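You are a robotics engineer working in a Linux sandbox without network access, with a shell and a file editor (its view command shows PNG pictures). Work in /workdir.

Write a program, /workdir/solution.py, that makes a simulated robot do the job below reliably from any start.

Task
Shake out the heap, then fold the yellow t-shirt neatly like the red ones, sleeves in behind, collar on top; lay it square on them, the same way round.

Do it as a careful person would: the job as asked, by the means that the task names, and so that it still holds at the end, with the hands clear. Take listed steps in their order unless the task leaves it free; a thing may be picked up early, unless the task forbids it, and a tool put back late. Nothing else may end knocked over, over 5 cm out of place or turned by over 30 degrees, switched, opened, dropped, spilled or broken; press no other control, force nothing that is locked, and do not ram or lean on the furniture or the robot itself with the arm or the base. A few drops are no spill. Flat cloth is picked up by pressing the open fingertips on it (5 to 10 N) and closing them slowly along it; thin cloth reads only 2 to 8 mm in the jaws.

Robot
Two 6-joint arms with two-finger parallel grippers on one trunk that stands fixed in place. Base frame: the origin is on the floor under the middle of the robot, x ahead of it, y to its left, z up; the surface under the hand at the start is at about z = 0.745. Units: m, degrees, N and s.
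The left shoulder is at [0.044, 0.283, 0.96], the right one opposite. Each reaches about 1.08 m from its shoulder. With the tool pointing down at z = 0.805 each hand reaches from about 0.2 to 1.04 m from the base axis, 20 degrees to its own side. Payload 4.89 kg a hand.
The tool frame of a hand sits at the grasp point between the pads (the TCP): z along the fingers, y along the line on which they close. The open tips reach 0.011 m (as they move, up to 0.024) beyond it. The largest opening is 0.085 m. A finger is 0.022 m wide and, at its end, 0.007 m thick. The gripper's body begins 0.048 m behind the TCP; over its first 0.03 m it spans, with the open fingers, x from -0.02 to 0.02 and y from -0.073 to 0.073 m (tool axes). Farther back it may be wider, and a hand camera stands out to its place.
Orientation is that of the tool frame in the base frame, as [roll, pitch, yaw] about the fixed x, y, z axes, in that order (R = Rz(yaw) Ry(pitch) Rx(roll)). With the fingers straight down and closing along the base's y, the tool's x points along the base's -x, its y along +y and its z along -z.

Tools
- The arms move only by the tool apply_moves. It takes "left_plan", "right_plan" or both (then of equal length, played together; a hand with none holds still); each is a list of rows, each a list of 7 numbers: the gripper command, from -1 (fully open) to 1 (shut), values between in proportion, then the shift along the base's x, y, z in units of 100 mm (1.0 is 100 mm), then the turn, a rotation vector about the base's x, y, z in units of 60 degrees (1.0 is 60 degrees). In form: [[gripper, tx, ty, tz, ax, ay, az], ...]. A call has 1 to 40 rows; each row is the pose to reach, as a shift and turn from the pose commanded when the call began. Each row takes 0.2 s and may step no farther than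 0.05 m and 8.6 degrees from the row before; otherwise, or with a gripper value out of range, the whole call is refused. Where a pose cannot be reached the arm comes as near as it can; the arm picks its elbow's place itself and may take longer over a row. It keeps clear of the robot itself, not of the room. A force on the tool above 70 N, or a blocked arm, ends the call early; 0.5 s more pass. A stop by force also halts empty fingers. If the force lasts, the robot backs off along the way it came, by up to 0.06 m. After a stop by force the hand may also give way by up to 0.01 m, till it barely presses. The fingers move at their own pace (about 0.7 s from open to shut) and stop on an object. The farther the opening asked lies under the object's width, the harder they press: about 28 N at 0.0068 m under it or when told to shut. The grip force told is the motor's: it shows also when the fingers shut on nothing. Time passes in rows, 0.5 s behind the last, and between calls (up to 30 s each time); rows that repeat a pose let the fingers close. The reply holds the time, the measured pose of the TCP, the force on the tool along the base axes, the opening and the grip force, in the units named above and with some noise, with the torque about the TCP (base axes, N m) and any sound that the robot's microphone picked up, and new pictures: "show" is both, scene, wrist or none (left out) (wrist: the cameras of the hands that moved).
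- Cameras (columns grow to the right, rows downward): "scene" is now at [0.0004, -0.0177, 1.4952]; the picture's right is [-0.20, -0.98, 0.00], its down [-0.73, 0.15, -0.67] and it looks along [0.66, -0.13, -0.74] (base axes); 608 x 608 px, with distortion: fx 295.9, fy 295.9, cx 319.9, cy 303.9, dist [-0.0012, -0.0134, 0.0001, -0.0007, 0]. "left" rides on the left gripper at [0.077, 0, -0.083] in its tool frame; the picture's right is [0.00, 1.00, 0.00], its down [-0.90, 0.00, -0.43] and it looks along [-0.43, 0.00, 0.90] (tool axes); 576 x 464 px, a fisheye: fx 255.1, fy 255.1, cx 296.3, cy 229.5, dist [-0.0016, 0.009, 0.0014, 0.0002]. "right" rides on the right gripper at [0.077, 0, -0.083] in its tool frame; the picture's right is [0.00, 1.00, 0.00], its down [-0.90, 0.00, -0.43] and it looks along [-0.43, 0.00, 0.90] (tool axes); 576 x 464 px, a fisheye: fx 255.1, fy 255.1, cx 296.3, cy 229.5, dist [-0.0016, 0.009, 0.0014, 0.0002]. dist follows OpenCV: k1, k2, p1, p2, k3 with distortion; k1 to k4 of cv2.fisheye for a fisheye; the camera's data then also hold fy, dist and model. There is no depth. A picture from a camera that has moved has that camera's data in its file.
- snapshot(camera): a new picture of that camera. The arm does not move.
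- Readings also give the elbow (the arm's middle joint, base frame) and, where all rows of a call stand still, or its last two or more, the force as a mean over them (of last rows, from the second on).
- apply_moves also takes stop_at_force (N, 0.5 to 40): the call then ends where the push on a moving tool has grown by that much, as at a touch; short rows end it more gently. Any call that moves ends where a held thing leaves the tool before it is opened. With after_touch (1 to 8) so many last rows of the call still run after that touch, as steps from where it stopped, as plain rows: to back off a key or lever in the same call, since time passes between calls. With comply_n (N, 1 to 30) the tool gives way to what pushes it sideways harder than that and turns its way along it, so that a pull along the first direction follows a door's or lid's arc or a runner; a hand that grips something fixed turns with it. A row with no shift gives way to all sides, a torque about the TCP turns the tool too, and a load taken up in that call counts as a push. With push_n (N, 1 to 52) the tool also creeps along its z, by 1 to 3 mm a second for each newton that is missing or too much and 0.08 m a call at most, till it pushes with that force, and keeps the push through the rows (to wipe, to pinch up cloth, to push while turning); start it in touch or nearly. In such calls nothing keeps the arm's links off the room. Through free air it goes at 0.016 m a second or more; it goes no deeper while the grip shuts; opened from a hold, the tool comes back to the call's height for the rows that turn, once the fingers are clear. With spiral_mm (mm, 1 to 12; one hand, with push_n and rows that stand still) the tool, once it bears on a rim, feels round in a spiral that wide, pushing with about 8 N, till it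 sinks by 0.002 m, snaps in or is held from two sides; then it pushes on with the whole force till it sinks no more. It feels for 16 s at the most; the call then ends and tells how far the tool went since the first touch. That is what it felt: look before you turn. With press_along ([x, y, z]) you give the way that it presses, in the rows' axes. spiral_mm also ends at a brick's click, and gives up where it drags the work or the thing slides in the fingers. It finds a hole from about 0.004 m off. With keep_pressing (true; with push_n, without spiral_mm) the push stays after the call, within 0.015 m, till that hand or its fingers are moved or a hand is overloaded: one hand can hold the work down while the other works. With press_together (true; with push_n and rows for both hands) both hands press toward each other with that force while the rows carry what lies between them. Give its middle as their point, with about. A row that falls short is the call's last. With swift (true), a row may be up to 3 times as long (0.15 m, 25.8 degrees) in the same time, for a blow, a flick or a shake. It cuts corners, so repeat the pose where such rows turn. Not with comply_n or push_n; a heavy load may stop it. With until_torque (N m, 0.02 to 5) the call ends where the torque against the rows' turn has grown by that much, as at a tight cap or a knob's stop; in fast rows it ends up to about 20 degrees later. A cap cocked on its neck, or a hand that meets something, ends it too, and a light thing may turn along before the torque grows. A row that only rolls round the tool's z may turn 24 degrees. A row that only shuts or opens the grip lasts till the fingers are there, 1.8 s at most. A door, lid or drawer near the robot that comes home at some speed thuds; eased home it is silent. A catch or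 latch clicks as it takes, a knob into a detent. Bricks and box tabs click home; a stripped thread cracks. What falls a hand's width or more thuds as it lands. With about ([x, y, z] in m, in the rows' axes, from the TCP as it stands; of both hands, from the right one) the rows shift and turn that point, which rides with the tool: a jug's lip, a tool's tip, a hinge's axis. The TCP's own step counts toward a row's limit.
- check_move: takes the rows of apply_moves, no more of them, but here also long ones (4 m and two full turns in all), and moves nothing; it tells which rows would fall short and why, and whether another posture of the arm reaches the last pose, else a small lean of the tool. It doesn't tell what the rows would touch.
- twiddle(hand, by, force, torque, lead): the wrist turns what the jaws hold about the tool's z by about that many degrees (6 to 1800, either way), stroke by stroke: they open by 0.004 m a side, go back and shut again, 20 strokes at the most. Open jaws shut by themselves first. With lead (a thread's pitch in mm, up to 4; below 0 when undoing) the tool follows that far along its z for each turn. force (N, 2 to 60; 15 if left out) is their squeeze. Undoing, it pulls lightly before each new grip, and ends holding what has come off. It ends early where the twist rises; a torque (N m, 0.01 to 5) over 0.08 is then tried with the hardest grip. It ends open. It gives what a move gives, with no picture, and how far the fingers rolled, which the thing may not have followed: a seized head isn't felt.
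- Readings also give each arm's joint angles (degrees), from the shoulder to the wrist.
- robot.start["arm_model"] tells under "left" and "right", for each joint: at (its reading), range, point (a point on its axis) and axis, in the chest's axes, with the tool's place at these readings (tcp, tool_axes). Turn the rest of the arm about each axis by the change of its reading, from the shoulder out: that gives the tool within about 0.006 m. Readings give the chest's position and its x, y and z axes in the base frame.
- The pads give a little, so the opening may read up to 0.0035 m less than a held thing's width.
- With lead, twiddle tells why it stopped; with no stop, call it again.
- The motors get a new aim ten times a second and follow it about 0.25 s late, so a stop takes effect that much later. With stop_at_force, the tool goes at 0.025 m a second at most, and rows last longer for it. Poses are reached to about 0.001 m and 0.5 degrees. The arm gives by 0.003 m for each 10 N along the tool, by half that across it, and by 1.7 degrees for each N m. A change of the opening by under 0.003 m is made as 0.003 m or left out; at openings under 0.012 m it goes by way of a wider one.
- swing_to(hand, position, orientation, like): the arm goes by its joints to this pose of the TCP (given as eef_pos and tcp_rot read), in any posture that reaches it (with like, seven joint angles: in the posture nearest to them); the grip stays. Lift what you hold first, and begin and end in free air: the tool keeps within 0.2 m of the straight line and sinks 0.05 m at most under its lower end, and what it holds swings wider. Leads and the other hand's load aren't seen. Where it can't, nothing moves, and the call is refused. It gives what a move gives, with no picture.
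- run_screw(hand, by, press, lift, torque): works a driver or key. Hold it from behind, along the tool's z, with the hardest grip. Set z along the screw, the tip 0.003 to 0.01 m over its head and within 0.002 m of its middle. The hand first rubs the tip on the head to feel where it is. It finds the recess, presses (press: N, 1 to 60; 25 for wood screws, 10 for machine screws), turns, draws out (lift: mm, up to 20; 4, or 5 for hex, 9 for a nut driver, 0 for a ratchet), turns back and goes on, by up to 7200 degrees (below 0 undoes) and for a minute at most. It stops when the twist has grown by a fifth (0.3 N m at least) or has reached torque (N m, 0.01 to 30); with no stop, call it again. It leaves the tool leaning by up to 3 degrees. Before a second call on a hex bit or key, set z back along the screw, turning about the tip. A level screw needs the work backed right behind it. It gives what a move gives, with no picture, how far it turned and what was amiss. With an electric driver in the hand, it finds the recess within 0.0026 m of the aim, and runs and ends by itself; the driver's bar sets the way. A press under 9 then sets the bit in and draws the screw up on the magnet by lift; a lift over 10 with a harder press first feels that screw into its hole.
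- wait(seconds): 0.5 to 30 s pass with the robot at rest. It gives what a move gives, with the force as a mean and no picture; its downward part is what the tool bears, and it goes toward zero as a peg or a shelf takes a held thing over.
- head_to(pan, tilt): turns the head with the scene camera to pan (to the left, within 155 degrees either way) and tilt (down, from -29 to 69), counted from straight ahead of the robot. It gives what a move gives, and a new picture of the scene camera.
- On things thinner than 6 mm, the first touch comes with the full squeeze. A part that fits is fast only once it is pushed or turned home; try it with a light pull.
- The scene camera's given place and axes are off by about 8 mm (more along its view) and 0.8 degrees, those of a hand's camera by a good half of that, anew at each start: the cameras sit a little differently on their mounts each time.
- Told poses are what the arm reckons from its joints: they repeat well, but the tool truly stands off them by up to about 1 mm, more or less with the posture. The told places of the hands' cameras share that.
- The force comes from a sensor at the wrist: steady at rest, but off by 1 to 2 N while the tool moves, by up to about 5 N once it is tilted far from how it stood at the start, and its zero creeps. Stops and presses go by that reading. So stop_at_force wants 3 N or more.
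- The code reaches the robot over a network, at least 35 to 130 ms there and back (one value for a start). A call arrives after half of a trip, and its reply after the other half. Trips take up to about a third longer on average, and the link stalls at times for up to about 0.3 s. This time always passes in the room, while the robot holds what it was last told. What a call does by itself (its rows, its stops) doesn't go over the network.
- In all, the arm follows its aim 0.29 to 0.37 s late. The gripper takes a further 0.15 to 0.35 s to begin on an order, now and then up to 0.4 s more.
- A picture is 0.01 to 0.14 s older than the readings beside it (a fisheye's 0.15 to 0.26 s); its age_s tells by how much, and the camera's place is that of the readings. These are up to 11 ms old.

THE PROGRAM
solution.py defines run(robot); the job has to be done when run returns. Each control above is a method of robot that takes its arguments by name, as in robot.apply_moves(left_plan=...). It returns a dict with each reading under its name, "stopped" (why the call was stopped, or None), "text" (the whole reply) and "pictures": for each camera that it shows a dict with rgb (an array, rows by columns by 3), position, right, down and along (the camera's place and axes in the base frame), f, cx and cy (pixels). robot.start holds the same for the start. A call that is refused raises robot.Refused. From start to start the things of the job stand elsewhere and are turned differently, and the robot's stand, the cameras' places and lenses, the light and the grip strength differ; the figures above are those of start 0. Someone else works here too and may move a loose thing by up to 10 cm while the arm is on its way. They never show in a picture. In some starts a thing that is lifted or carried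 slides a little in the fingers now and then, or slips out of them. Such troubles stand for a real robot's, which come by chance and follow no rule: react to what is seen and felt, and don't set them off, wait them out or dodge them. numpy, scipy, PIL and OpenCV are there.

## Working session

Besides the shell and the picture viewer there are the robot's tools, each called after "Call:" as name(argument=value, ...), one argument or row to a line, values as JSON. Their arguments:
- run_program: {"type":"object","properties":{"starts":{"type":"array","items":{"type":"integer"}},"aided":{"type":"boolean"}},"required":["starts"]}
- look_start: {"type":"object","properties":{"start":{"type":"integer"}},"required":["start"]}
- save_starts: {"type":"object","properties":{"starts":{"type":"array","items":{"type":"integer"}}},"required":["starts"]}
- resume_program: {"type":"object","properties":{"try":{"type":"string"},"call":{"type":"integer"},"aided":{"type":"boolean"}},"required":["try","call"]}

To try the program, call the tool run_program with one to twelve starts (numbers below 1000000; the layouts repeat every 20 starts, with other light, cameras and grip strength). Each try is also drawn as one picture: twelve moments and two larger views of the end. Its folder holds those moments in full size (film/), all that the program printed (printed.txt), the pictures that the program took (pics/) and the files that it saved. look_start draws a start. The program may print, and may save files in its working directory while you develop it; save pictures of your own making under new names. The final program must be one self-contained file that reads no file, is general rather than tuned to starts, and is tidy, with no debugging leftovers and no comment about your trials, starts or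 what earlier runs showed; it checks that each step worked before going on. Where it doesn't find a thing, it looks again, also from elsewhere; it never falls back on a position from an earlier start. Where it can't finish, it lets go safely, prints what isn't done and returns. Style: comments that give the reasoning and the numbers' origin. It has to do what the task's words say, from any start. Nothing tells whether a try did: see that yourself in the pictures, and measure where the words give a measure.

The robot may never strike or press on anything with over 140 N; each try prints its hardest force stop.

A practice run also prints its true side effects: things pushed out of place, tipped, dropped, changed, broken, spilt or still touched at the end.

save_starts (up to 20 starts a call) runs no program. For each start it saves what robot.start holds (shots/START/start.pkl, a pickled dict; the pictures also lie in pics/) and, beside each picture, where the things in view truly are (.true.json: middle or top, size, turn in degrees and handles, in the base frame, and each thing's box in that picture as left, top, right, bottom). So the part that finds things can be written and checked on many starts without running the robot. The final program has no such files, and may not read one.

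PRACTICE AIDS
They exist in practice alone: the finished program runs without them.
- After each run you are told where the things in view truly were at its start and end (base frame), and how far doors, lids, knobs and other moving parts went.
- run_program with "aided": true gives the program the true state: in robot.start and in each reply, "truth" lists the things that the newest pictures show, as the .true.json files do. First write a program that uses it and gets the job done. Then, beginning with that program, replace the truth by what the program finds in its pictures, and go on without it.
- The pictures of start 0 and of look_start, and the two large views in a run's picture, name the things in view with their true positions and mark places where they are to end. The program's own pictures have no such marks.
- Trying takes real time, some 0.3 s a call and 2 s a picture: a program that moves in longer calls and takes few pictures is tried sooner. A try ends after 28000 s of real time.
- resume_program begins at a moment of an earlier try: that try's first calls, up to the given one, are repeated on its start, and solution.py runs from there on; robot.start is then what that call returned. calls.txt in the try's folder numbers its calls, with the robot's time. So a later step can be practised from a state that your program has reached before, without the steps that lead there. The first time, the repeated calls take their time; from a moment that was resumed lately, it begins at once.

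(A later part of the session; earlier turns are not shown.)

View /workdir/v/a.jpg

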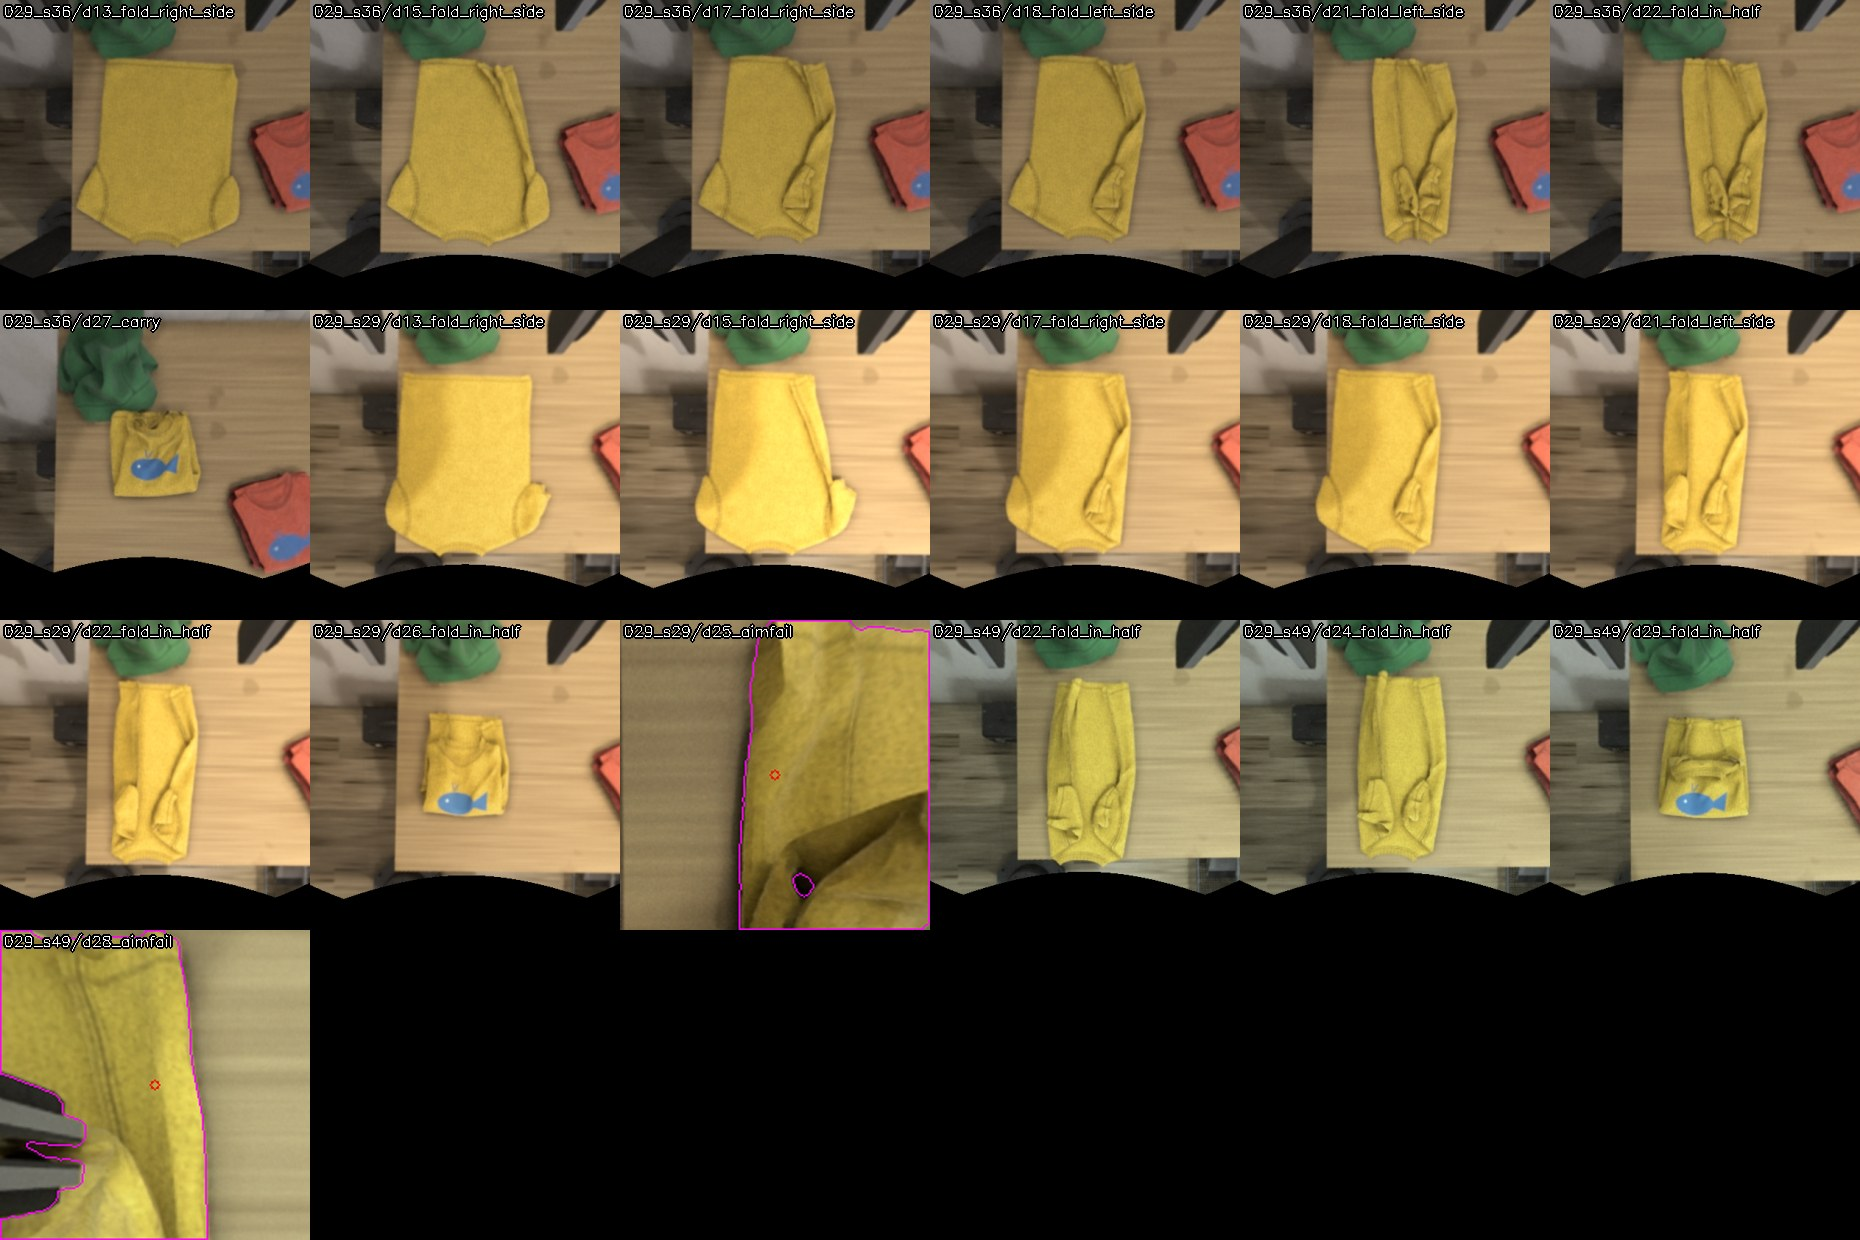

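```bash
cd /workdir; ls; cat src/a_base.py src/b_see.py
```

```text
build.sh
col.py
dry.py
e.py
ed.py
ex.sh
final.py
geo.py
last.py
layouts.pkl
lib.py
mont.py
obl.py
old
pics
runs
shots
show.sh
solution.py
src
start0
t1.py
t2.py
t3.py
tt.py
v
"""Shake out the yellow t-shirt, fold it like the red ones and lay it on their pile.

1. One hand lifts the heap by a tip and shakes it; the other takes the end that trails.
   Spread and shaken between them, the shirt shows its hem.
2. Hung by the hem's corners and shaken again, it is laid out face down, hem away from the robot.
3. Both sides, with the sleeves, are folded in; then the collar end is folded over onto the hem.
   That leaves the print and the collar on top and the sleeves inside.
4. Both hands take the packet by the corners of its fold and drape it on the pile. Where the left
   arm cannot reach that far, it is laid as near as can be and the right hand tows it home.

After each step a hand's camera looks from above. A step that has not worked raises Setback: the
hands put the cloth down, and the work goes on from the state in which the shirt is then seen.

Units are metres, newtons and, where the name or comment says so, degrees.
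"""
import itertools

import cv2
import numpy as np
from scipy import ndimage as ndi
from scipy.spatial.transform import Rotation as Rot

HANDS = ("left", "right")
Z = np.array([0.0, 0.0, 1.0])

TOP = 0.745                # the table's top, as given in the task
PILE_TOP = TOP + 0.041     # two folded shirts of about 0.02 m each

# The child's shirt as it lies flat, measured in the pictures; heights count from the hem.
WIDTH, LENGTH = 0.35, 0.49
SLEEVE_AT = 0.38           # the middle of a sleeve
SHOULDER_AT = 0.465        # the shoulder seam where the side folds cross it


class Setback(Exception):
    """A step has not come out as it should, and is worth repeating."""


class Spoilt(Setback):
    """The shirt lies so that it has to be shaken out anew."""


def unit(v):
    v = np.asarray(v, float)
    return v / (np.linalg.norm(v) + 1e-12)


def dist(a, b):
    return float(np.linalg.norm(np.asarray(a, float) - b))


def side(d):
    """The level direction d, turned a quarter to the left."""
    return np.array([-d[1], d[0]])


def heading(a):
    return np.array([np.cos(a), np.sin(a)])


def angle(a, b):
    return np.arctan2(side(a) @ b, a @ b)


def turned(d, a):
    return d * np.cos(a) + side(d) * np.sin(a)


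def at(p, z):
    return np.array([p[0], p[1], z])


class Frame:
    """Axes on a shirt: `up` points to the collar, x counts to the left of that and y along it."""

    def __init__(self, origin, up, size=None):
        self.o, self.up, self.size = np.asarray(origin, float), unit(up), size

    @property
    def left(self):
        return side(self.up)

    def at(self, x, y):
        return self.o + x * self.left + y * self.up

    def corners(self):
        return np.array([self.at(*(self.size / 2 * signs)) for signs in ((1, 1), (1, -1), (-1, -1), (-1, 1))])

    def xy(self, points):
        return np.stack([(points - self.o) @ self.left, (points - self.o) @ self.up], -1)


class Table:
    """Axes on the table: from its front left corner, u counts to the back and v to the right."""

    def __init__(self, corner, yaw):
        self.o, self.yaw = np.asarray(corner, float), yaw
        self.u = heading(yaw)
        self.v = -side(self.u)

    def at(self, u, v):
        return self.o + u * self.u + v * self.v

    def uv(self, points):
        d = np.asarray(points)[..., :2] - self.o
        return np.stack([d @ self.u, d @ self.v], -1)


# ---------------------------------------------------------------------------------------- seeing

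WOOD = np.array([0.16, -0.36])     # the table's tints, as most cameras show them


def project(cam, points):
    """Column and row of points in a picture, and whether the lens shows them."""
    d = np.asarray(points, float) - cam["position"]
    x, y, z = d @ cam["right"], d @ cam["down"], d @ cam["along"]
    k = cam["dist"]
    if cam["model"] == "fisheye":
        r = np.hypot(x, y) + 1e-12
        t = np.arctan2(r, z)
        gain = t * (1 + k[0] * t**2 + k[1] * t**4 + k[2] * t**6 + k[3] * t**8) / r
        u, v, ok = x * gain, y * gain, t < 1.08    # the round picture ends 62 degrees off the axis
    else:
        a, b = x / np.maximum(z, 1e-3), y / np.maximum(z, 1e-3)
        r2 = a * a + b * b
        gain = 1 + k[0] * r2 + k[1] * r2**2 + k[4] * r2**3
        u = a * gain + 2 * k[2] * a * b + k[3] * (r2 + 2 * a * a)
        v = b * gain + k[2] * (r2 + 2 * b * b) + 2 * k[3] * a * b
        ok = (z > 0.02) & (r2 < 2.8)               # beyond the corners the polynomial folds back
    u, v = cam["f"] * u + cam["cx"], cam["fy"] * v + cam["cy"]
    rows, columns = cam["rgb"].shape[:2]
    return u, v, ok & (u > 1) & (u < columns - 2) & (v > 1) & (v < rows - 2)


def disc(r):
    return cv2.getStructuringElement(cv2.MORPH_ELLIPSE, (2 * int(r) + 1,) * 2)


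def opened(mask, r):
    return cv2.morphologyEx(mask.astype(np.uint8), cv2.MORPH_OPEN, disc(r)) > 0


def closed(mask, r):
    return cv2.morphologyEx(mask.astype(np.uint8), cv2.MORPH_CLOSE, disc(r)) > 0


def grown(mask, r):
    return cv2.dilate(mask.astype(np.uint8), disc(r)) > 0


def largest(mask):
    n, labels, stats, _ = cv2.connectedComponentsWithStats(mask.astype(np.uint8))
    if n < 2:
        return np.zeros(mask.shape, bool)
    return ndi.binary_fill_holes(labels == 1 + np.argmax(stats[1:, cv2.CC_STAT_AREA]))


def tints(rgb):
    """The logarithms of red/green and blue/green, which brightness and shade leave alone, and of green."""
    log = np.log(cv2.GaussianBlur(rgb.astype(np.float32), (0, 0), 0.8) + 4)
    return log[..., 0] - log[..., 1], log[..., 2] - log[..., 1], log[..., 1]


def colour_cast(cam):
    """How far a camera's colours are off, by the bright wood that fills much of its first picture."""
    r, b, light = tints(cam["rgb"])
    wood = (abs(r - WOOD[0]) < 0.3) & (abs(b - WOOD[1] + 0.06) < 0.21) & (light > np.log(60))
    if wood.sum() < 2000:
        return np.zeros(2)
    wood &= light > np.median(light[wood])
    return np.array([np.median(r[wood]), np.median(b[wood])]) - WOOD


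class View:
    """A picture redrawn on a level plane, true to scale, and sorted by colour."""

    def __init__(self, cam, centre, half, res=0.002, z=TOP, up=(1.0, 0.0)):
        self.cam, self.res, self.n = cam, res, int(round(half / res))
        self.frame = Frame(np.asarray(centre)[:2], up)
        self.xy = self.world(np.dstack(np.meshgrid(*[np.arange(2 * self.n + 1)] * 2)))
        u, v, self.seen = project(cam, np.dstack([self.xy, np.full(self.xy.shape[:2], z)]))
        self.rgb = cv2.remap(cam["rgb"], np.where(self.seen, u, -9).astype(np.float32),
                             v.astype(np.float32), cv2.INTER_LINEAR)
        r, b, self.light = tints(self.rgb)
        lit = self.seen & (self.light + np.maximum(0, np.maximum(r, b)) > np.log(30))
        r, b = r - cam["cast"][0], b - cam["cast"][1]
        self.blueness = b
        # The bounds lie halfway between the tints of the cloths and that of the wood.
        self.yellow = lit & ((b < -0.68) | (-b - 1.8 * r > 0.27) & (b < -0.42)) & (r > -0.12) & (r < 0.45)
        self.red = lit & (r + 0.5 * b > 0.2) & (r > 0.3)
        self.green = lit & (r < -0.15) & (b < -0.1)
        self.blue = lit & (b - r > 0.25) & (b > 0.08)      # the print on the shirts' chests
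        self.wood = lit & (b < -0.19) & (r > 0) & ~self.yellow & ~self.red
        self.shirt = self.garment(self.yellow)

    def garment(self, colour):
        """The largest piece of that colour, with the print that lies within it."""
        cloth = opened(colour, max(1, 0.002 / self.res))
        within = ndi.binary_fill_holes(closed(cloth, 0.03 / self.res))
        return largest(cloth | (closed(cloth | self.blue, 0.004 / self.res) & within))

    def world(self, pixels):
        offset = self.res * (self.n - np.asarray(pixels, float))
        return self.frame.at(offset[..., :1], offset[..., 1:])

    def pixel(self, points):
        return self.n - self.frame.xy(np.asarray(points, float)[..., :2]) / self.res

    def value(self, image, points):
        px = self.pixel(points)
        return ndi.map_coordinates(image.astype(np.float32), [px[..., 1], px[..., 0]], order=1)

    def outline(self, mask):
        found = cv2.findContours(mask.astype(np.uint8), cv2.RETR_EXTERNAL, cv2.CHAIN_APPROX_NONE)[0]
        if not found:
            raise Setback("the shirt is not in view")
        return self.world(max(found, key=cv2.contourArea)[:, 0])

    def area(self, mask):
        return mask.sum() * self.res**2


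def find_table(cams, heap):
    """The square corner, in front and to the left of the heap, where the bright wood begins."""
    maps = []
    for cam in cams:
        view = View(cam, heap + [0, -0.15], 0.85, 0.004)
        near = view.wood & (np.linalg.norm(view.xy - heap, axis=-1) < 0.3)
        if near.sum() > 500:
            # The floor is wood too, but darker and greyer than the top round the heap.
            bright = np.clip(1 + (view.light - np.percentile(view.light[near], 70)) / 0.9, 0, 1.2)
            top = bright * np.clip(view.blueness / np.median(view.blueness[near]), 0, 1) * view.wood
            maps.append((view, top, view.seen & ~grown(view.yellow | view.green | view.red, 3)))
    if not maps:
        return None
    us, vs = np.arange(-0.72, 0.72, 0.004), np.arange(-0.44, 0.72, 0.004)
    n = 170                                       # each edge is followed for 0.68 m

    def best_corner(yaw):
        axes = Table(heap, yaw)
        grid = axes.at(us[:, None, None], vs[None, :, None])
        front = left = 0
        for view, top, bare in maps:
            g, ok = view.value(top, grid), view.value(bare, grid) > 0.5
            front += np.clip(np.roll(g, -2, 0) - np.roll(g, 2, 0), 0, 0.4) * ok * (np.roll(g, -8, 0) > 0.45)
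            left += np.clip(np.roll(g, -2, 1) - np.roll(g, 2, 1), 0, 0.4) * ok * (np.roll(g, -4, 1) > 0.45)
        front = np.cumsum(ndi.gaussian_filter1d(front, 1, axis=0), 1)
        left = np.cumsum(ndi.gaussian_filter1d(left, 1, axis=1), 0)
        score = (front[:-n, n:] - front[:-n, :-n]) + (left[n:, :-n] - left[:-n, :-n])
        score *= (us[:-n, None] <= -0.1) & (vs[None, :-n] <= 0)
        i, j = np.unravel_index(np.argmax(score), score.shape)
        return score[i, j], Table(axes.at(us[i], vs[j]), yaw)

    def best_of(degrees):
        return max(map(best_corner, np.radians(degrees)), key=lambda found: found[0])[1]

    coarse = best_of(np.arange(-60, 61, 3.0))
    return best_of(np.degrees(coarse.yaw) + np.arange(-2, 2.1, 0.5))


def end_of(points, d, depth=0.025):
    """The middle of the last `depth` of the points along d, at their very end."""
    along = points @ d
    return d * along.max() + side(d) * (points[along > along.max() - depth] @ side(d)).mean()


def find_tips(view):
    """The parts that stand out from the shirt's bulk, the boldest first, as (end, way out)."""
    core = opened(view.shirt, 0.62 * ndi.distance_transform_edt(view.shirt).max())
    out, (rows, columns) = ndi.distance_transform_edt(~core, return_indices=True)
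    out *= view.shirt
    n, labels = cv2.connectedComponents((out > 0.45 * out.max()).astype(np.uint8))
    tips = []
    for part in sorted((labels == k for k in range(1, n)), key=lambda part: -(out[part]**2).sum()):
        d = unit((view.xy[part] - view.xy[rows[part], columns[part]]).mean(0))
        tips.append((end_of(view.xy[part], d), d))
    return tips


def fit_line(points):
    """(point, direction) of the line through most of the points."""
    if len(points) < 10:
        raise Setback("an edge of the shirt is missing")
    keep = np.ones(len(points), bool)
    for tolerance in (0.012, 0.006, 0.004):
        centre = points[keep].mean(0)
        d = np.linalg.svd(points[keep] - centre, full_matrices=False)[2][0]
        off = np.abs((points - centre) @ side(d))
        keep = off <= max(tolerance, np.median(off))
    return centre, d


def meet(a, b):
    return a[0] + a[1] * ((b[0] - a[0]) @ side(b[1])) / (a[1] @ side(b[1]))


def find_hem(view):
    """A straight edge as long as the shirt is wide, with square corners: (corner, corner, way in)."""
    outline = view.outline(opened(view.shirt, 0.004 / view.res))
    corners = cv2.approxPolyDP(outline.astype(np.float32), 0.016, True)[:, 0].astype(float)
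    best, hem = 0.9, None
    for a, b in itertools.permutations(corners, 2):
        length = dist(a, b)
        if not WIDTH - 0.065 < length < WIDTH + 0.035:      # rumples only shorten it
            continue
        axes = Frame(a, -side(b - a))

        def cloth(xs, ys):
            return view.value(view.shirt, axes.at(np.array(xs)[:, None, None], np.array(ys)[:, None])).mean()

        across, deep = np.linspace(0.02, length - 0.02, 20), np.linspace(0.02, 0.15, 12)
        fit = min(cloth(across, deep), cloth(across[:2], deep), cloth(across[-2:], deep),
                  1 - cloth(across, [-0.022, -0.035]), 1 - cloth([-0.03], deep), 1 - cloth([length + 0.03], deep))
        if fit > best:
            x, y = axes.xy(outline).T
            edge = fit_line(outline[(x > 0.03) & (x < length - 0.03) & (abs(y) < 0.03)])
            ends = [meet(edge, fit_line(outline[(abs(x - e) < 0.04) & (y > 0.02) & (y < 0.13)])) for e in (0, length)]
            best, hem = fit, (*ends, -side(unit(ends[1] - ends[0])))
    return hem


def fit_sheet(view, guess, reach):
    """Axes in the middle of the hem, along the sides' first `reach`; the size is (width, length)."""
    outline = view.outline(view.shirt)
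    x, y = guess.xy(outline).T
    sides = [fit_line(outline[(k * x > 0.05) & (y > 0.04) & (y < reach)]) for k in (1, -1)]
    up = unit(sum(d * np.sign(d @ guess.up) for _, d in sides))
    hem = fit_line(outline[(abs(x) < 0.085) & (y < 0.04)])
    sheet = Frame(meet(((sides[0][0] + sides[1][0]) / 2, up), hem), up)
    sheet.size = np.array([(sides[0][0] - sides[1][0]) @ sheet.left, sheet.xy(outline)[:, 1].max()])
    return sheet


def find_folded(view, mask):
    """Axes in the middle of a folded shirt that lies face up, or None.

    The print lies in the half away from the collar, which tells the way round. `sticks_out` is
    how far any part reaches beyond the four edges.
    """
    picture = view.blue & mask
    if not 0.032 < view.area(mask) < 0.07 or view.area(picture) < 0.001:    # 0.05 and 0.004 m2 nominally
        return None
    outline = view.outline(mask)
    rough = unit(view.xy[mask].mean(0) - view.xy[picture].mean(0))

    def box(turn):
        axes = Frame([0, 0], turned(rough, turn))
        q = axes.xy(outline)
        low, high = np.percentile(q, [6, 94], axis=0)       # each edge holds a quarter of the outline
        folded = Frame(axes.at(*(low + high) / 2), axes.up, high - low)
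        folded.sticks_out = max((low - q.min(0)).max(), (q.max(0) - high).max())
        folded.fill = view.area(mask) / folded.size.prod()
        folded.print_at = folded.xy(view.xy[picture].mean(0))
        return np.minimum(np.minimum(abs(q - low), abs(q - high)).min(1), 0.012).mean(), folded

    return min(map(box, np.radians(np.arange(-35, 35.1, 0.5))), key=lambda fit: fit[0])[1]


def track_pile(cam, z, pile, shape):
    """The middle and the direction of the pile, now that part of it is covered.

    Its `shape` (a mask in its own axes) is laid where it takes in the most red and the least bare
    table. A small charge on moving keeps it in place while nothing shows that it has moved.
    """
    best = (-np.inf, None, None)
    for turn in np.radians(np.arange(-12, 12.1, 1.5)):
        view = View(cam, pile.o, 0.3, 0.002, z, turned(pile.up, turn))
        weight = view.red.astype(np.float32) - opened(view.wood, 1)
        gain = cv2.matchTemplate(weight, shape.astype(np.float32), cv2.TM_CCORR) * view.res**2
        n = shape.shape[0] // 2
        places = view.xy[n:-n, n:-n]
        gain -= 0.03 * (np.linalg.norm(places - pile.o, axis=-1) + 0.1 * abs(turn))
        if gain.max() > best[0]:
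            best = (gain.max(), places.reshape(-1, 2)[gain.argmax()], view.frame.up)
    return best[1:]
```

```bash
cd /workdir; cat src/c_kin.py src/d_move.py src/e_pinch.py
```

```text
# --------------------------------------------------------------------------------- arm postures

# Link lengths and the arms' first axes, read off robot.start["arm_model"]; TIP is how far the
# shut fingertips reach beyond the TCP.
UPPER, FORE, OFFSET, WRIST, HAND, TIP = 0.425, 0.392, 0.134, 0.100, 0.242, 0.0235
ARM_BASE = {"left": np.array([0.06, 0.42, 0.96]), "right": np.array([0.06, -0.42, 0.96])}
# Balls that cover an arm: upper arm and elbow, forearm and wrist, gripper, then camera and fingers.
RADII = np.array([0.06] * 7 + [0.05] * 8 + [0.05, 0.045, 0.045, 0.04] + [0.025, 0.03, 0.03, 0.015])
UPPER_ARM, FROM_WRIST, BEFORE_FINGERS = slice(0, 5), slice(14, None), slice(0, -3)
REACH = 1.0                # from those axes, the table can be pinched this far away without strain
TOO_STRAINED = 1.5         # each strain is 1 at a limit that still leaves about a centimetre


def tool(across, lean):
    """Fingers down and closing along `across`, then leaned to point toward `lean` (in degrees)."""
    y, lean = at(unit(across), 0), np.asarray(lean, float)
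    upright = Rot.from_matrix(np.column_stack([np.cross(y, -Z), y, -Z]))
    return Rot.from_rotvec(np.stack([lean[..., 1], -lean[..., 0], 0 * lean[..., 0]], -1), degrees=True) * upright


def ramp(x, easy, limit):
    return np.maximum(0, (x - easy) / (limit - easy))**2


def clear_of(*beyond):
    """The distance from a block, given the distances beyond its faces."""
    d = np.stack(beyond)
    return np.linalg.norm(np.maximum(d, 0), axis=0) + np.minimum(d.max(0), 0)


def posture(hand, tip, turns, table):
    """Strain, covering balls and last joint (degrees) of an arm, elbow up, for each tool orientation."""
    sign, base = (1.0 if hand == "right" else -1.0), ARM_BASE[hand]
    x, y, z = np.moveaxis(turns.as_matrix().reshape(-1, 3, 3), -1, 0)
    tcp = tip - TIP * z
    flange = tcp - HAND * z
    # Upper arm and forearm swing in one upright plane, which passes the flange at OFFSET.
    d = flange - base
    radius = np.hypot(d[:, 0], d[:, 1])
    bearing = np.arctan2(d[:, 1], d[:, 0]) - sign * np.arcsin(np.minimum(OFFSET / radius, 1))
    ahead = np.stack([np.cos(bearing), np.sin(bearing), 0 * bearing], -1)
    normal = np.cross(Z, ahead)
    link = np.cross(z, normal)
    bend = np.linalg.norm(link, axis=-1)          # 0 where the wrist is singular
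    link /= bend[:, None] + 1e-9
    wrist = flange - WRIST * link
    out, rise = ((wrist - base) * ahead).sum(-1), wrist[:, 2] - base[2]
    span = np.hypot(out, rise)
    fold = np.arccos(np.clip((span**2 - UPPER**2 - FORE**2) / (2 * UPPER * FORE), -1, 1))
    pitch = np.arctan2(out, rise) - np.arctan2(FORE * np.sin(fold), UPPER + FORE * np.cos(fold))
    elbow = base + UPPER * (np.sin(pitch)[:, None] * ahead + np.cos(pitch)[:, None] * Z)
    roll = np.degrees(np.arctan2(-(y * link).sum(-1), -(x * link).sum(-1)))

    def line(a, b, n):
        return [a + (b - a) * t for t in np.linspace(0, 1, n)]

    aside = sign * OFFSET * normal
    balls = np.stack(line(base + aside, elbow + aside, 6) + line(elbow, wrist - aside, 7)
                     + line(wrist - aside, wrist + 0.15 * aside, 3)[1:] + line(flange - 0.02 * z, tcp - 0.08 * z, 4)
                     + [tcp + 0.077 * x - 0.083 * z, tcp - 0.05 * z + 0.04 * y, tcp - 0.05 * z - 0.04 * y, tcp], 1)
    u, v = np.moveaxis(table.uv(balls), -1, 0)
    bx, by, bz = np.moveaxis(balls, -1, 0)

    def gap(distances, part=slice(None)):
        return (distances - RADII)[:, part].min(-1)

    own = np.linalg.norm(balls[:, FROM_WRIST, None] - balls[:, None, UPPER_ARM], axis=-1).min((1, 2))
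    strains = [
        ramp(span, 0.775, 0.812), ramp(span, 0.25, 0.17), ramp(radius, 0.23, 0.16), ramp(out, 0.08, 0.0),
        ramp(bend, 0.55, 0.25), ramp(abs(roll), 130, 168), ramp(own, 0.19, 0.145),
        # The robot's own mounting plate and the post of its head.
        ramp(gap(clear_of(bx - 0.135, bz - 0.81), FROM_WRIST), 0.05, 0.018),
        ramp(gap(clear_of(bx, abs(by) - 0.03), FROM_WRIST), 0.08, 0.04),
        # The furniture round the table, measured from its corner in the pictures: the wall shelf
        # behind its left end, the rack in front of its right end, the wall, and the top itself.
        ramp(gap(clear_of(0.46 - u, v + 0.01, 1.04 - bz)), 0.05, 0.01),
        ramp(gap(clear_of(u, 0.91 - v, bz - 1.32)), 0.05, 0.01),
        ramp(gap(0.8 - u), 0.08, 0.02),
        ramp(gap(bz - min(tip[2], PILE_TOP), BEFORE_FINGERS), 0.025, 0.003)]
    posture.terms = dict(zip("span fold axis back wrist roll own plate head shelf rack wall top".split(), strains))  #dbg
    return sum(strains), balls, roll


def crowding(a, b):
    """The strain between each of one arm's postures and each of the other's."""
    gaps = np.linalg.norm(a[:, None, :, None] - b[None, :, None, :], axis=-1) - RADII[:, None] - RADII
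    return ramp(gaps.min((2, 3)), 0.06, 0.015)


class Goal:
    """A place for the fingertips, the line on which they close and their opening (None: as it is).

    The tool leans as told unless that strains the arm; `give` (degrees) says how readily it departs
    from that. With `level` it departs only about the closing line, so that both tips still touch.
    """

    def __init__(self, p, across, width=None, lean=(0, 0), level=False, give=50):
        self.p, self.across, self.width = np.array(p, float), unit(across), width
        self.lean, self.level, self.give = np.asarray(lean, float), level, give

    def leans(self):
        if self.level:
            return self.lean + np.arange(-40, 41, 5.0)[:, None] * side(self.across)
        rings = [(0, 1), (8, 8), (16, 8), (25, 12), (35, 12), (47, 16), (58, 16), (68, 24)]
        return np.array([self.lean] + [r * heading(2 * np.pi * k / n) for r, n in rings for k in range(n)])


def best_leans(goals, table, standing, before):
    """Leans for the goals {hand: Goal}, their strain, and the lesser cost of leaning otherwise than
    wished or than `before`. `standing` lists the balls of an arm that holds still."""
    options = {}
    for hand, goal in goals.items():
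        leans = goal.leans()
        strain, balls, _ = posture(hand, goal.p, tool(goal.across, leans), table)
        strain += sum(crowding(balls, other)[:, 0] for other in standing)
        cost = 0.4 * (np.linalg.norm(leans - goal.lean, axis=1) / goal.give)**2
        if hand in before:
            cost += 0.2 * (np.linalg.norm(leans - before[hand].lean, axis=1) / 50)**2
        keep = np.argsort(strain + cost)[:30]
        options[hand] = leans[keep], strain[keep], cost[keep], balls[keep]
    if len(options) == 1:
        (hand, (leans, strain, cost, _)), = options.items()
        return {hand: leans[0]}, strain[0], cost[0]
    leans, strain, cost, balls = zip(options["left"], options["right"])
    strain = strain[0][:, None] + strain[1] + crowding(*balls)
    cost = cost[0][:, None] + cost[1]
    i, j = np.unravel_index(np.argmin(strain + cost), strain.shape)
    return {"left": leans[0][i], "right": leans[1][j]}, strain[i, j], cost[i, j]


# ---------------------------------------------------------------------------------------- moving

SHUT, OPEN = 0.0, 0.085
EMPTY = 0.001              # shut jaws read under this; the thinnest pinch of cloth reads 0.002


class Arms:
    """Moves the fingertips through goals, and watches that they get there and keep the cloth."""

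    def __init__(self, robot):
        self.robot, self.reply, self.table = robot, robot.start, None
        self.aim = {h: self.measured(h) for h in HANDS}
        self.width = {h: self.reply[h + "_gripper_width"] for h in HANDS}
        self.holding = set()
        self.cast = {name: colour_cast(cam) for name, cam in self.reply["pictures"].items()}

    def picture(self, name, reply=None):
        return dict((reply or self.reply)["pictures"][name], cast=self.cast[name])

    def measured(self, hand):
        return np.array(self.reply[hand + "_eef_pos"]), Rot.from_euler("xyz", self.reply[hand + "_tcp_rot"], degrees=True)

    def now(self, hand):
        """The pose last commanded, as a Goal."""
        tcp, turn = self.aim[hand]
        z = turn.apply(Z)
        lean = unit(z[:2]) * np.degrees(np.arccos(np.clip(-z[2], -1, 1)))
        upright = Rot.from_rotvec([-lean[1], lean[0], 0], degrees=True) * turn
        return Goal(tcp + TIP * z, upright.apply([0, 1, 0])[:2], None, lean)

    def moved(self, hand, shift, width=None):
        now = self.now(hand)
        return Goal(now.p + shift, now.across, width, now.lean, give=20)

    def lift_force(self, hand):
        return self.reply[hand + "_wrist_force"][2]

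    def has_cloth(self, hand):
        return self.reply[hand + "_gripper_width"] > EMPTY

    def send(self, rows, **options):
        """Plays rows {hand: [(TCP, orientation, opening)]}, at most 40 to a call."""
        for first in range(0, len(next(iter(rows.values()))), 40):
            part = {h: rows[h][first:first + 40] for h in rows}
            plans = {h + "_plan": [[float(np.clip(1 - 2 * width / OPEN, -1, 1)), *((tcp - self.aim[h][0]) * 10).tolist(),
                                    *((turn * self.aim[h][1].inv()).as_rotvec(degrees=True) / 60).tolist()]
                                   for tcp, turn, width in part[h]] for h in part}
            try:
                self.reply = self.robot.apply_moves(**plans, **options)
            except self.robot.Refused as refusal:
                raise Setback(f"a move was refused: {refusal}")
            stopped, short = self.reply["stopped"], False
            for h in part:
                tcp, turn, self.width[h] = part[h][-1]
                reached = self.measured(h)
                off = dist(tcp, reached[0]) > 0.015 or (reached[1] * turn.inv()).magnitude() > 0.1
                self.aim[h] = reached if stopped or off else (tcp, turn)
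                short |= off
            dbg_move(self, part, short)  #dbg
            lost = {h for h in self.holding if not self.has_cloth(h)}
            if lost:
                self.holding -= lost
                raise Setback("the cloth slipped out of the fingers")
            if stopped and "as much as was asked" in stopped:       # the touch that was felt for
                return
            if stopped or short:
                raise Setback(stopped or "an arm fell short of its pose")

    def run(self, keys, step=0.045, **options):
        """Goes in straight lines through keys [{hand: Goal}], leaning just as they say."""
        hands = list(keys[0])
        rows, width, before = {h: [] for h in hands}, dict(self.width), {h: self.now(h) for h in hands}
        for key in keys:
            yaw = {h: angle(before[h].across, key[h].across) for h in hands}
            # A row may step 0.05 m and 8.6 degrees.
            n = int(np.ceil(max(max(1, dist(key[h].p, before[h].p) / step,
                                    (abs(np.degrees(yaw[h])) + dist(key[h].lean, before[h].lean)) / 8) for h in hands)))
            for h in hands:
                a, b = before[h], key[h]
                width[h] = width[h] if b.width is None else b.width
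                for t in np.arange(1, n + 1) / n:
                    turn = tool(turned(a.across, t * yaw[h]), a.lean + t * (b.lean - a.lean))
                    rows[h].append((a.p + t * (b.p - a.p) - TIP * turn.apply(Z), turn, width[h]))
            before = key
        self.send(rows, **options)

    def yaw_between(self, hand, a, b):
        """The turn from goal a to goal b, taken the way round that the last joint's range allows."""
        rolls = [posture(hand, g.p, tool(g.across, g.lean), self.table)[2][0] for g in (a, b)]
        yaw = angle(a.across, b.across)
        return yaw + 2 * np.pi * np.round((np.radians(rolls[1] - rolls[0]) - yaw) / (2 * np.pi))

    def weigh(self, steps):
        """For steps [{hand: Goal}] on their own: the keys, the worst strain and the mean cost."""
        keys, strains, costs = [], [], []
        for goals in steps:
            leans, strain, cost = best_leans(goals, self.table, [], keys[-1] if keys else {})
            keys.append({h: Goal(g.p, g.across, g.width, leans[h]) for h, g in goals.items()})
            strains.append(strain)
            costs.append(strain + cost)
        return keys, max(strains), np.mean(costs)

    def go(self, steps, **options):
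        """Goes through the steps, choosing the leans anew every 0.12 m or 50 degrees on the way."""
        hands = list(steps[0])
        standing = [posture(h, self.now(h).p, self.aim[h][1], self.table)[1] for h in HANDS if h not in hands]
        keys = [{h: self.now(h) for h in hands}]
        worst = 0  #dbg
        for goals in steps:
            before = keys[-1]
            yaw = {h: self.yaw_between(h, before[h], goals[h]) for h in hands}
            n = 1 + int(max(max(dist(goals[h].p, before[h].p) / 0.12, abs(yaw[h]) / 0.9) for h in hands))
            last = best_leans(goals, self.table, standing, {})[0] if n > 1 else None
            between = [{h: Goal(a.p + t * (goals[h].p - a.p), turned(a.across, t * yaw[h]), goals[h].width,
                                a.lean + t * (last[h] - a.lean)) for h, a in before.items()} for t in np.arange(1, n) / n]
            for part in between + [goals]:
                leans = best_leans(part, self.table, standing, keys[-1])[0]
                worst = max(worst, dbg_strain(self, part, leans, standing))  #dbg
                keys.append({h: Goal(g.p, g.across, g.width, leans[h]) for h, g in part.items()})
        if worst > 0.6: note("   strain", float(worst), len(keys), dbg_terms(self, keys[1:]))  #dbg
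        self.run(keys[1:], **options)

    def shift(self, shifts, width=None, **options):
        self.run([{h: self.moved(h, d, width) for h, d in shifts.items()}], **options)

    def rising(self, hands, z):
        """The step, if one is needed, that takes the hands straight up to z."""
        lacking = {h: max(0, z - self.now(h).p[2]) for h in hands}
        return [{h: self.moved(h, lacking[h] * Z) for h in hands}] if max(lacking.values()) > 0.02 else []

    def release(self, hands, opening=0.03):
        self.holding -= set(hands)
        self.shift({h: 0 * Z for h in hands}, opening)

    def shake(self, hands, stroke):
        """Two swift strokes to and fro; each turning pose is repeated so that it isn't cut."""
        self.send({h: [(self.aim[h][0] + k * at(stroke, 0), self.aim[h][1], SHUT) for k in (1, 1, 0, 0, 1, 1, 0, 0, 0)]
                   for h in hands}, swift=True)


# -------------------------------------------------------------------------------------- pinching

HOVER = 0.075              # from this height a hand's camera shows the cloth between the fingers
PRESS = 6.0                # within the 5 to 10 N that the task names for taking up flat cloth


class Grasp:
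    """A pinch: the fingertips, `opening` apart along `across`, pressed on a surface at height z.

    The hand's own close view corrects its place, so that the cloth's `edges`, each given as (way
    out, distance), lie that far from it. A `tip` (way out, distance, depth) is an end of the cloth.
    """

    def __init__(self, p, across, opening, edges=(), tip=None, z=TOP, lean=(0, 0)):
        self.p, self.across, self.opening = np.array(p, float), unit(across), opening
        self.edges, self.tip, self.z, self.lean = edges, tip, z, np.asarray(lean, float)

    def turned(self, a):
        return Grasp(self.p, turned(self.across, a), self.opening, self.edges, self.tip, self.z, self.lean)

    def goal(self, height):
        return Goal(at(self.p, self.z + height), self.across, self.opening, self.lean, level=True, give=35)

    def touching(self, height):
        """The goal at which the lowest corner of the leaning fingers is that high over the surface."""
        tilts = np.radians([self.lean @ side(self.across), self.lean @ self.across])
        corner = abs(np.sin(tilts)) @ [0.009, self.opening / 2 + 0.005]
        return Goal(at(self.p, self.z + corner + height), self.across, None, self.lean)

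    def aim(self, cam):
        view = View(cam, self.p, 0.1, 0.001, self.z + 0.004)
        cloth = closed(opened(view.yellow, 2), 3)
        was = self.p.copy()  #dbg
        if self.tip:
            out, inset, depth = self.tip
            x, y = np.moveaxis(Frame(self.p + inset * out, out).xy(view.xy), -1, 0)
            end = largest(cloth & (abs(x) < 0.05) & (abs(y) < 0.045))
            if not end.any() or y[end].max() > 0.04:
                dbg_view("aimfail", view, cloth, [was])  #dbg
                raise Setback("the cloth is not where it was")
            self.p = end_of(view.xy[end], out, depth) - inset * out
        for n, (out, inset) in enumerate(self.edges):
            # A band is followed outward; it keeps 0.015 m farther off the edges still to be found.
            band = Frame(self.p + inset * out - 0.015 * sum(later for later, _ in self.edges[n + 1:]), out)
            ys = np.arange(-0.035, 0.04, 0.001)
            covered = view.value(cloth, band.at(np.linspace(-0.008, 0.008, 7)[:, None], ys[:, None, None])).mean(1) > 0.5
            if not covered.any() or covered[-4:].any():
                dbg_view("aimfail", view, cloth, [was])  #dbg
                raise Setback("the cloth is not where it was")
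            self.p = self.p + out * ys[covered][-1]
        dbg_view("aim", view, cloth, [was, self.p]); note("  aim", self.p - was)  #dbg
        return self.p


class Hands(Arms):
    """Takes up cloth with one hand or both."""

    def choose(self, options, then=lambda grasps: []):
        """Of options [{hand: Grasp}], each either way round, the grasps with which the pinch and
        the steps then(grasps) come easiest, and their worst strain.

        A hand leans only about its closing line. So where the left one is strained, it tries
        closing at 45 degrees to the line wished, which lets it lean, and reach, another way.
        """
        rated = []
        for skew in (0, np.pi / 4, -np.pi / 4):
            for option in options:
                for turns in itertools.product((0, np.pi), repeat=len(option)):
                    grasps = {h: g.turned(a + skew * (h == "left")) for (h, g), a in zip(option.items(), turns)}
                    keys, strain, cost = self.weigh([{h: g.goal(z) for h, g in grasps.items()} for z in (HOVER, 0)] + then(grasps))
                    turning = sum(abs(self.yaw_between(h, self.now(h), keys[0][h])) for h in grasps)
                    rated.append((strain + cost + 0.03 * turning + abs(skew), grasps, strain))
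                    rated[-1][1][next(iter(grasps))].keys = keys, skew  #dbg
            _, grasps, strain = min(rated, key=lambda rating: rating[0])
            if strain < 1 and not skew:
                break
        dbg_choice(self, min(rated, key=lambda rating: rating[0]))  #dbg
        return grasps, strain

    def pinch(self, grasps, press=PRESS, shove=None):
        """Presses the open fingertips on the cloth, slides them by `shove` if given, and shuts them."""
        (key,), strain, _ = self.weigh([{h: g.goal(0) for h, g in grasps.items()}])
        if strain > TOO_STRAINED:
            raise Setback("the cloth lies out of reach")
        above = {h: Goal(g.p + HOVER * Z, g.across, g.width, g.lean, give=20) for h, g in key.items()}
        self.go(self.rising(grasps, TOP + HOVER) + [above], show="wrist")
        free = {h: self.lift_force(h) for h in grasps}
        for h, g in grasps.items():
            g.lean = key[h].lean
            g.aim(self.picture(h))
        self.run([{h: g.touching(0.03) for h, g in grasps.items()}])
        self.run([{h: g.touching(z) for h, g in grasps.items()} for z in (0.008, 0)], stop_at_force=press + 2)
        for _ in range(6):
            lacking = {h: press - (self.lift_force(h) - free[h]) for h in grasps}
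            if max(map(abs, lacking.values())) < 2.5:
                break
            # The arm gives by 0.003 m for each 10 N, and the cloth a little more.
            self.shift({h: -Z * np.clip(0.0004 * force, -0.005, 0.003) for h, force in lacking.items()})
        if shove is not None:
            self.shift({h: shove for h in grasps}, step=0.008)
        self.shift({h: 0 * Z for h in grasps}, SHUT)
        self.holding |= {h for h in grasps if self.has_cloth(h)}
        if not self.holding >= set(grasps):
            raise Setback("a pinch caught no cloth")

    def lay_down(self, sweeps, opening):
        """Lets go, strokes the cloth that the pinches had gathered out flat again, and slopes away,
        since a finger that rose at once could lift the edge with it."""
        self.release(sweeps, opening)
        self.go([{h: self.moved(h, sweep + t * (0.025 * unit(sweep) + 0.015 * Z)) for h, sweep in sweeps.items()} for t in (0, 1)])

    def tauten(self, most):
        """Parts the hands till the cloth between them pulls, eases it by 0.014 m, and gives their gap."""
        line = self.now("right").p - self.now("left").p
        out = unit(line) * (most - np.linalg.norm(line)) / 2
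        self.shift({"left": -out, "right": out}, stop_at_force=3.5)
        if self.reply["stopped"]:
            self.shift({"left": 0.007 * unit(line), "right": -0.007 * unit(line)})
        return dist(self.now("right").p, self.now("left").p)


def abreast(middle, line, gap, z, across):
    """Goals for both hands, `gap` apart on a line that runs from the left to the right one."""
    return {h: Goal(at(middle + k * line * gap / 2, z), across[h]) for h, k in zip(HANDS, (-1, 1))}


def either_hand(grasps):
    return [dict(zip(HANDS, grasps)), dict(zip(HANDS, grasps[::-1]))]


def corner_grasps(axes, outline, end, opening, inset, z):
    """Grasps at both corners of the collar end (1) or the other end (-1) of a folded shirt."""
    grasps, out = [], end * axes.up
    for k in (1, -1):
        x, y = (axes.xy(outline) * [k, end]).T
        corner_x = np.median(x[(x > 0.05) & (y > y.max() - 0.09) & (y < y.max() - 0.05)]) - 0.018
        corner_y = y[abs(x - corner_x) < 0.006].max() - inset
        grasps.append(Grasp(axes.at(k * corner_x, end * corner_y), out, opening, [(k * axes.left, 0.018), (out, inset)], z=z))
    return grasps
```

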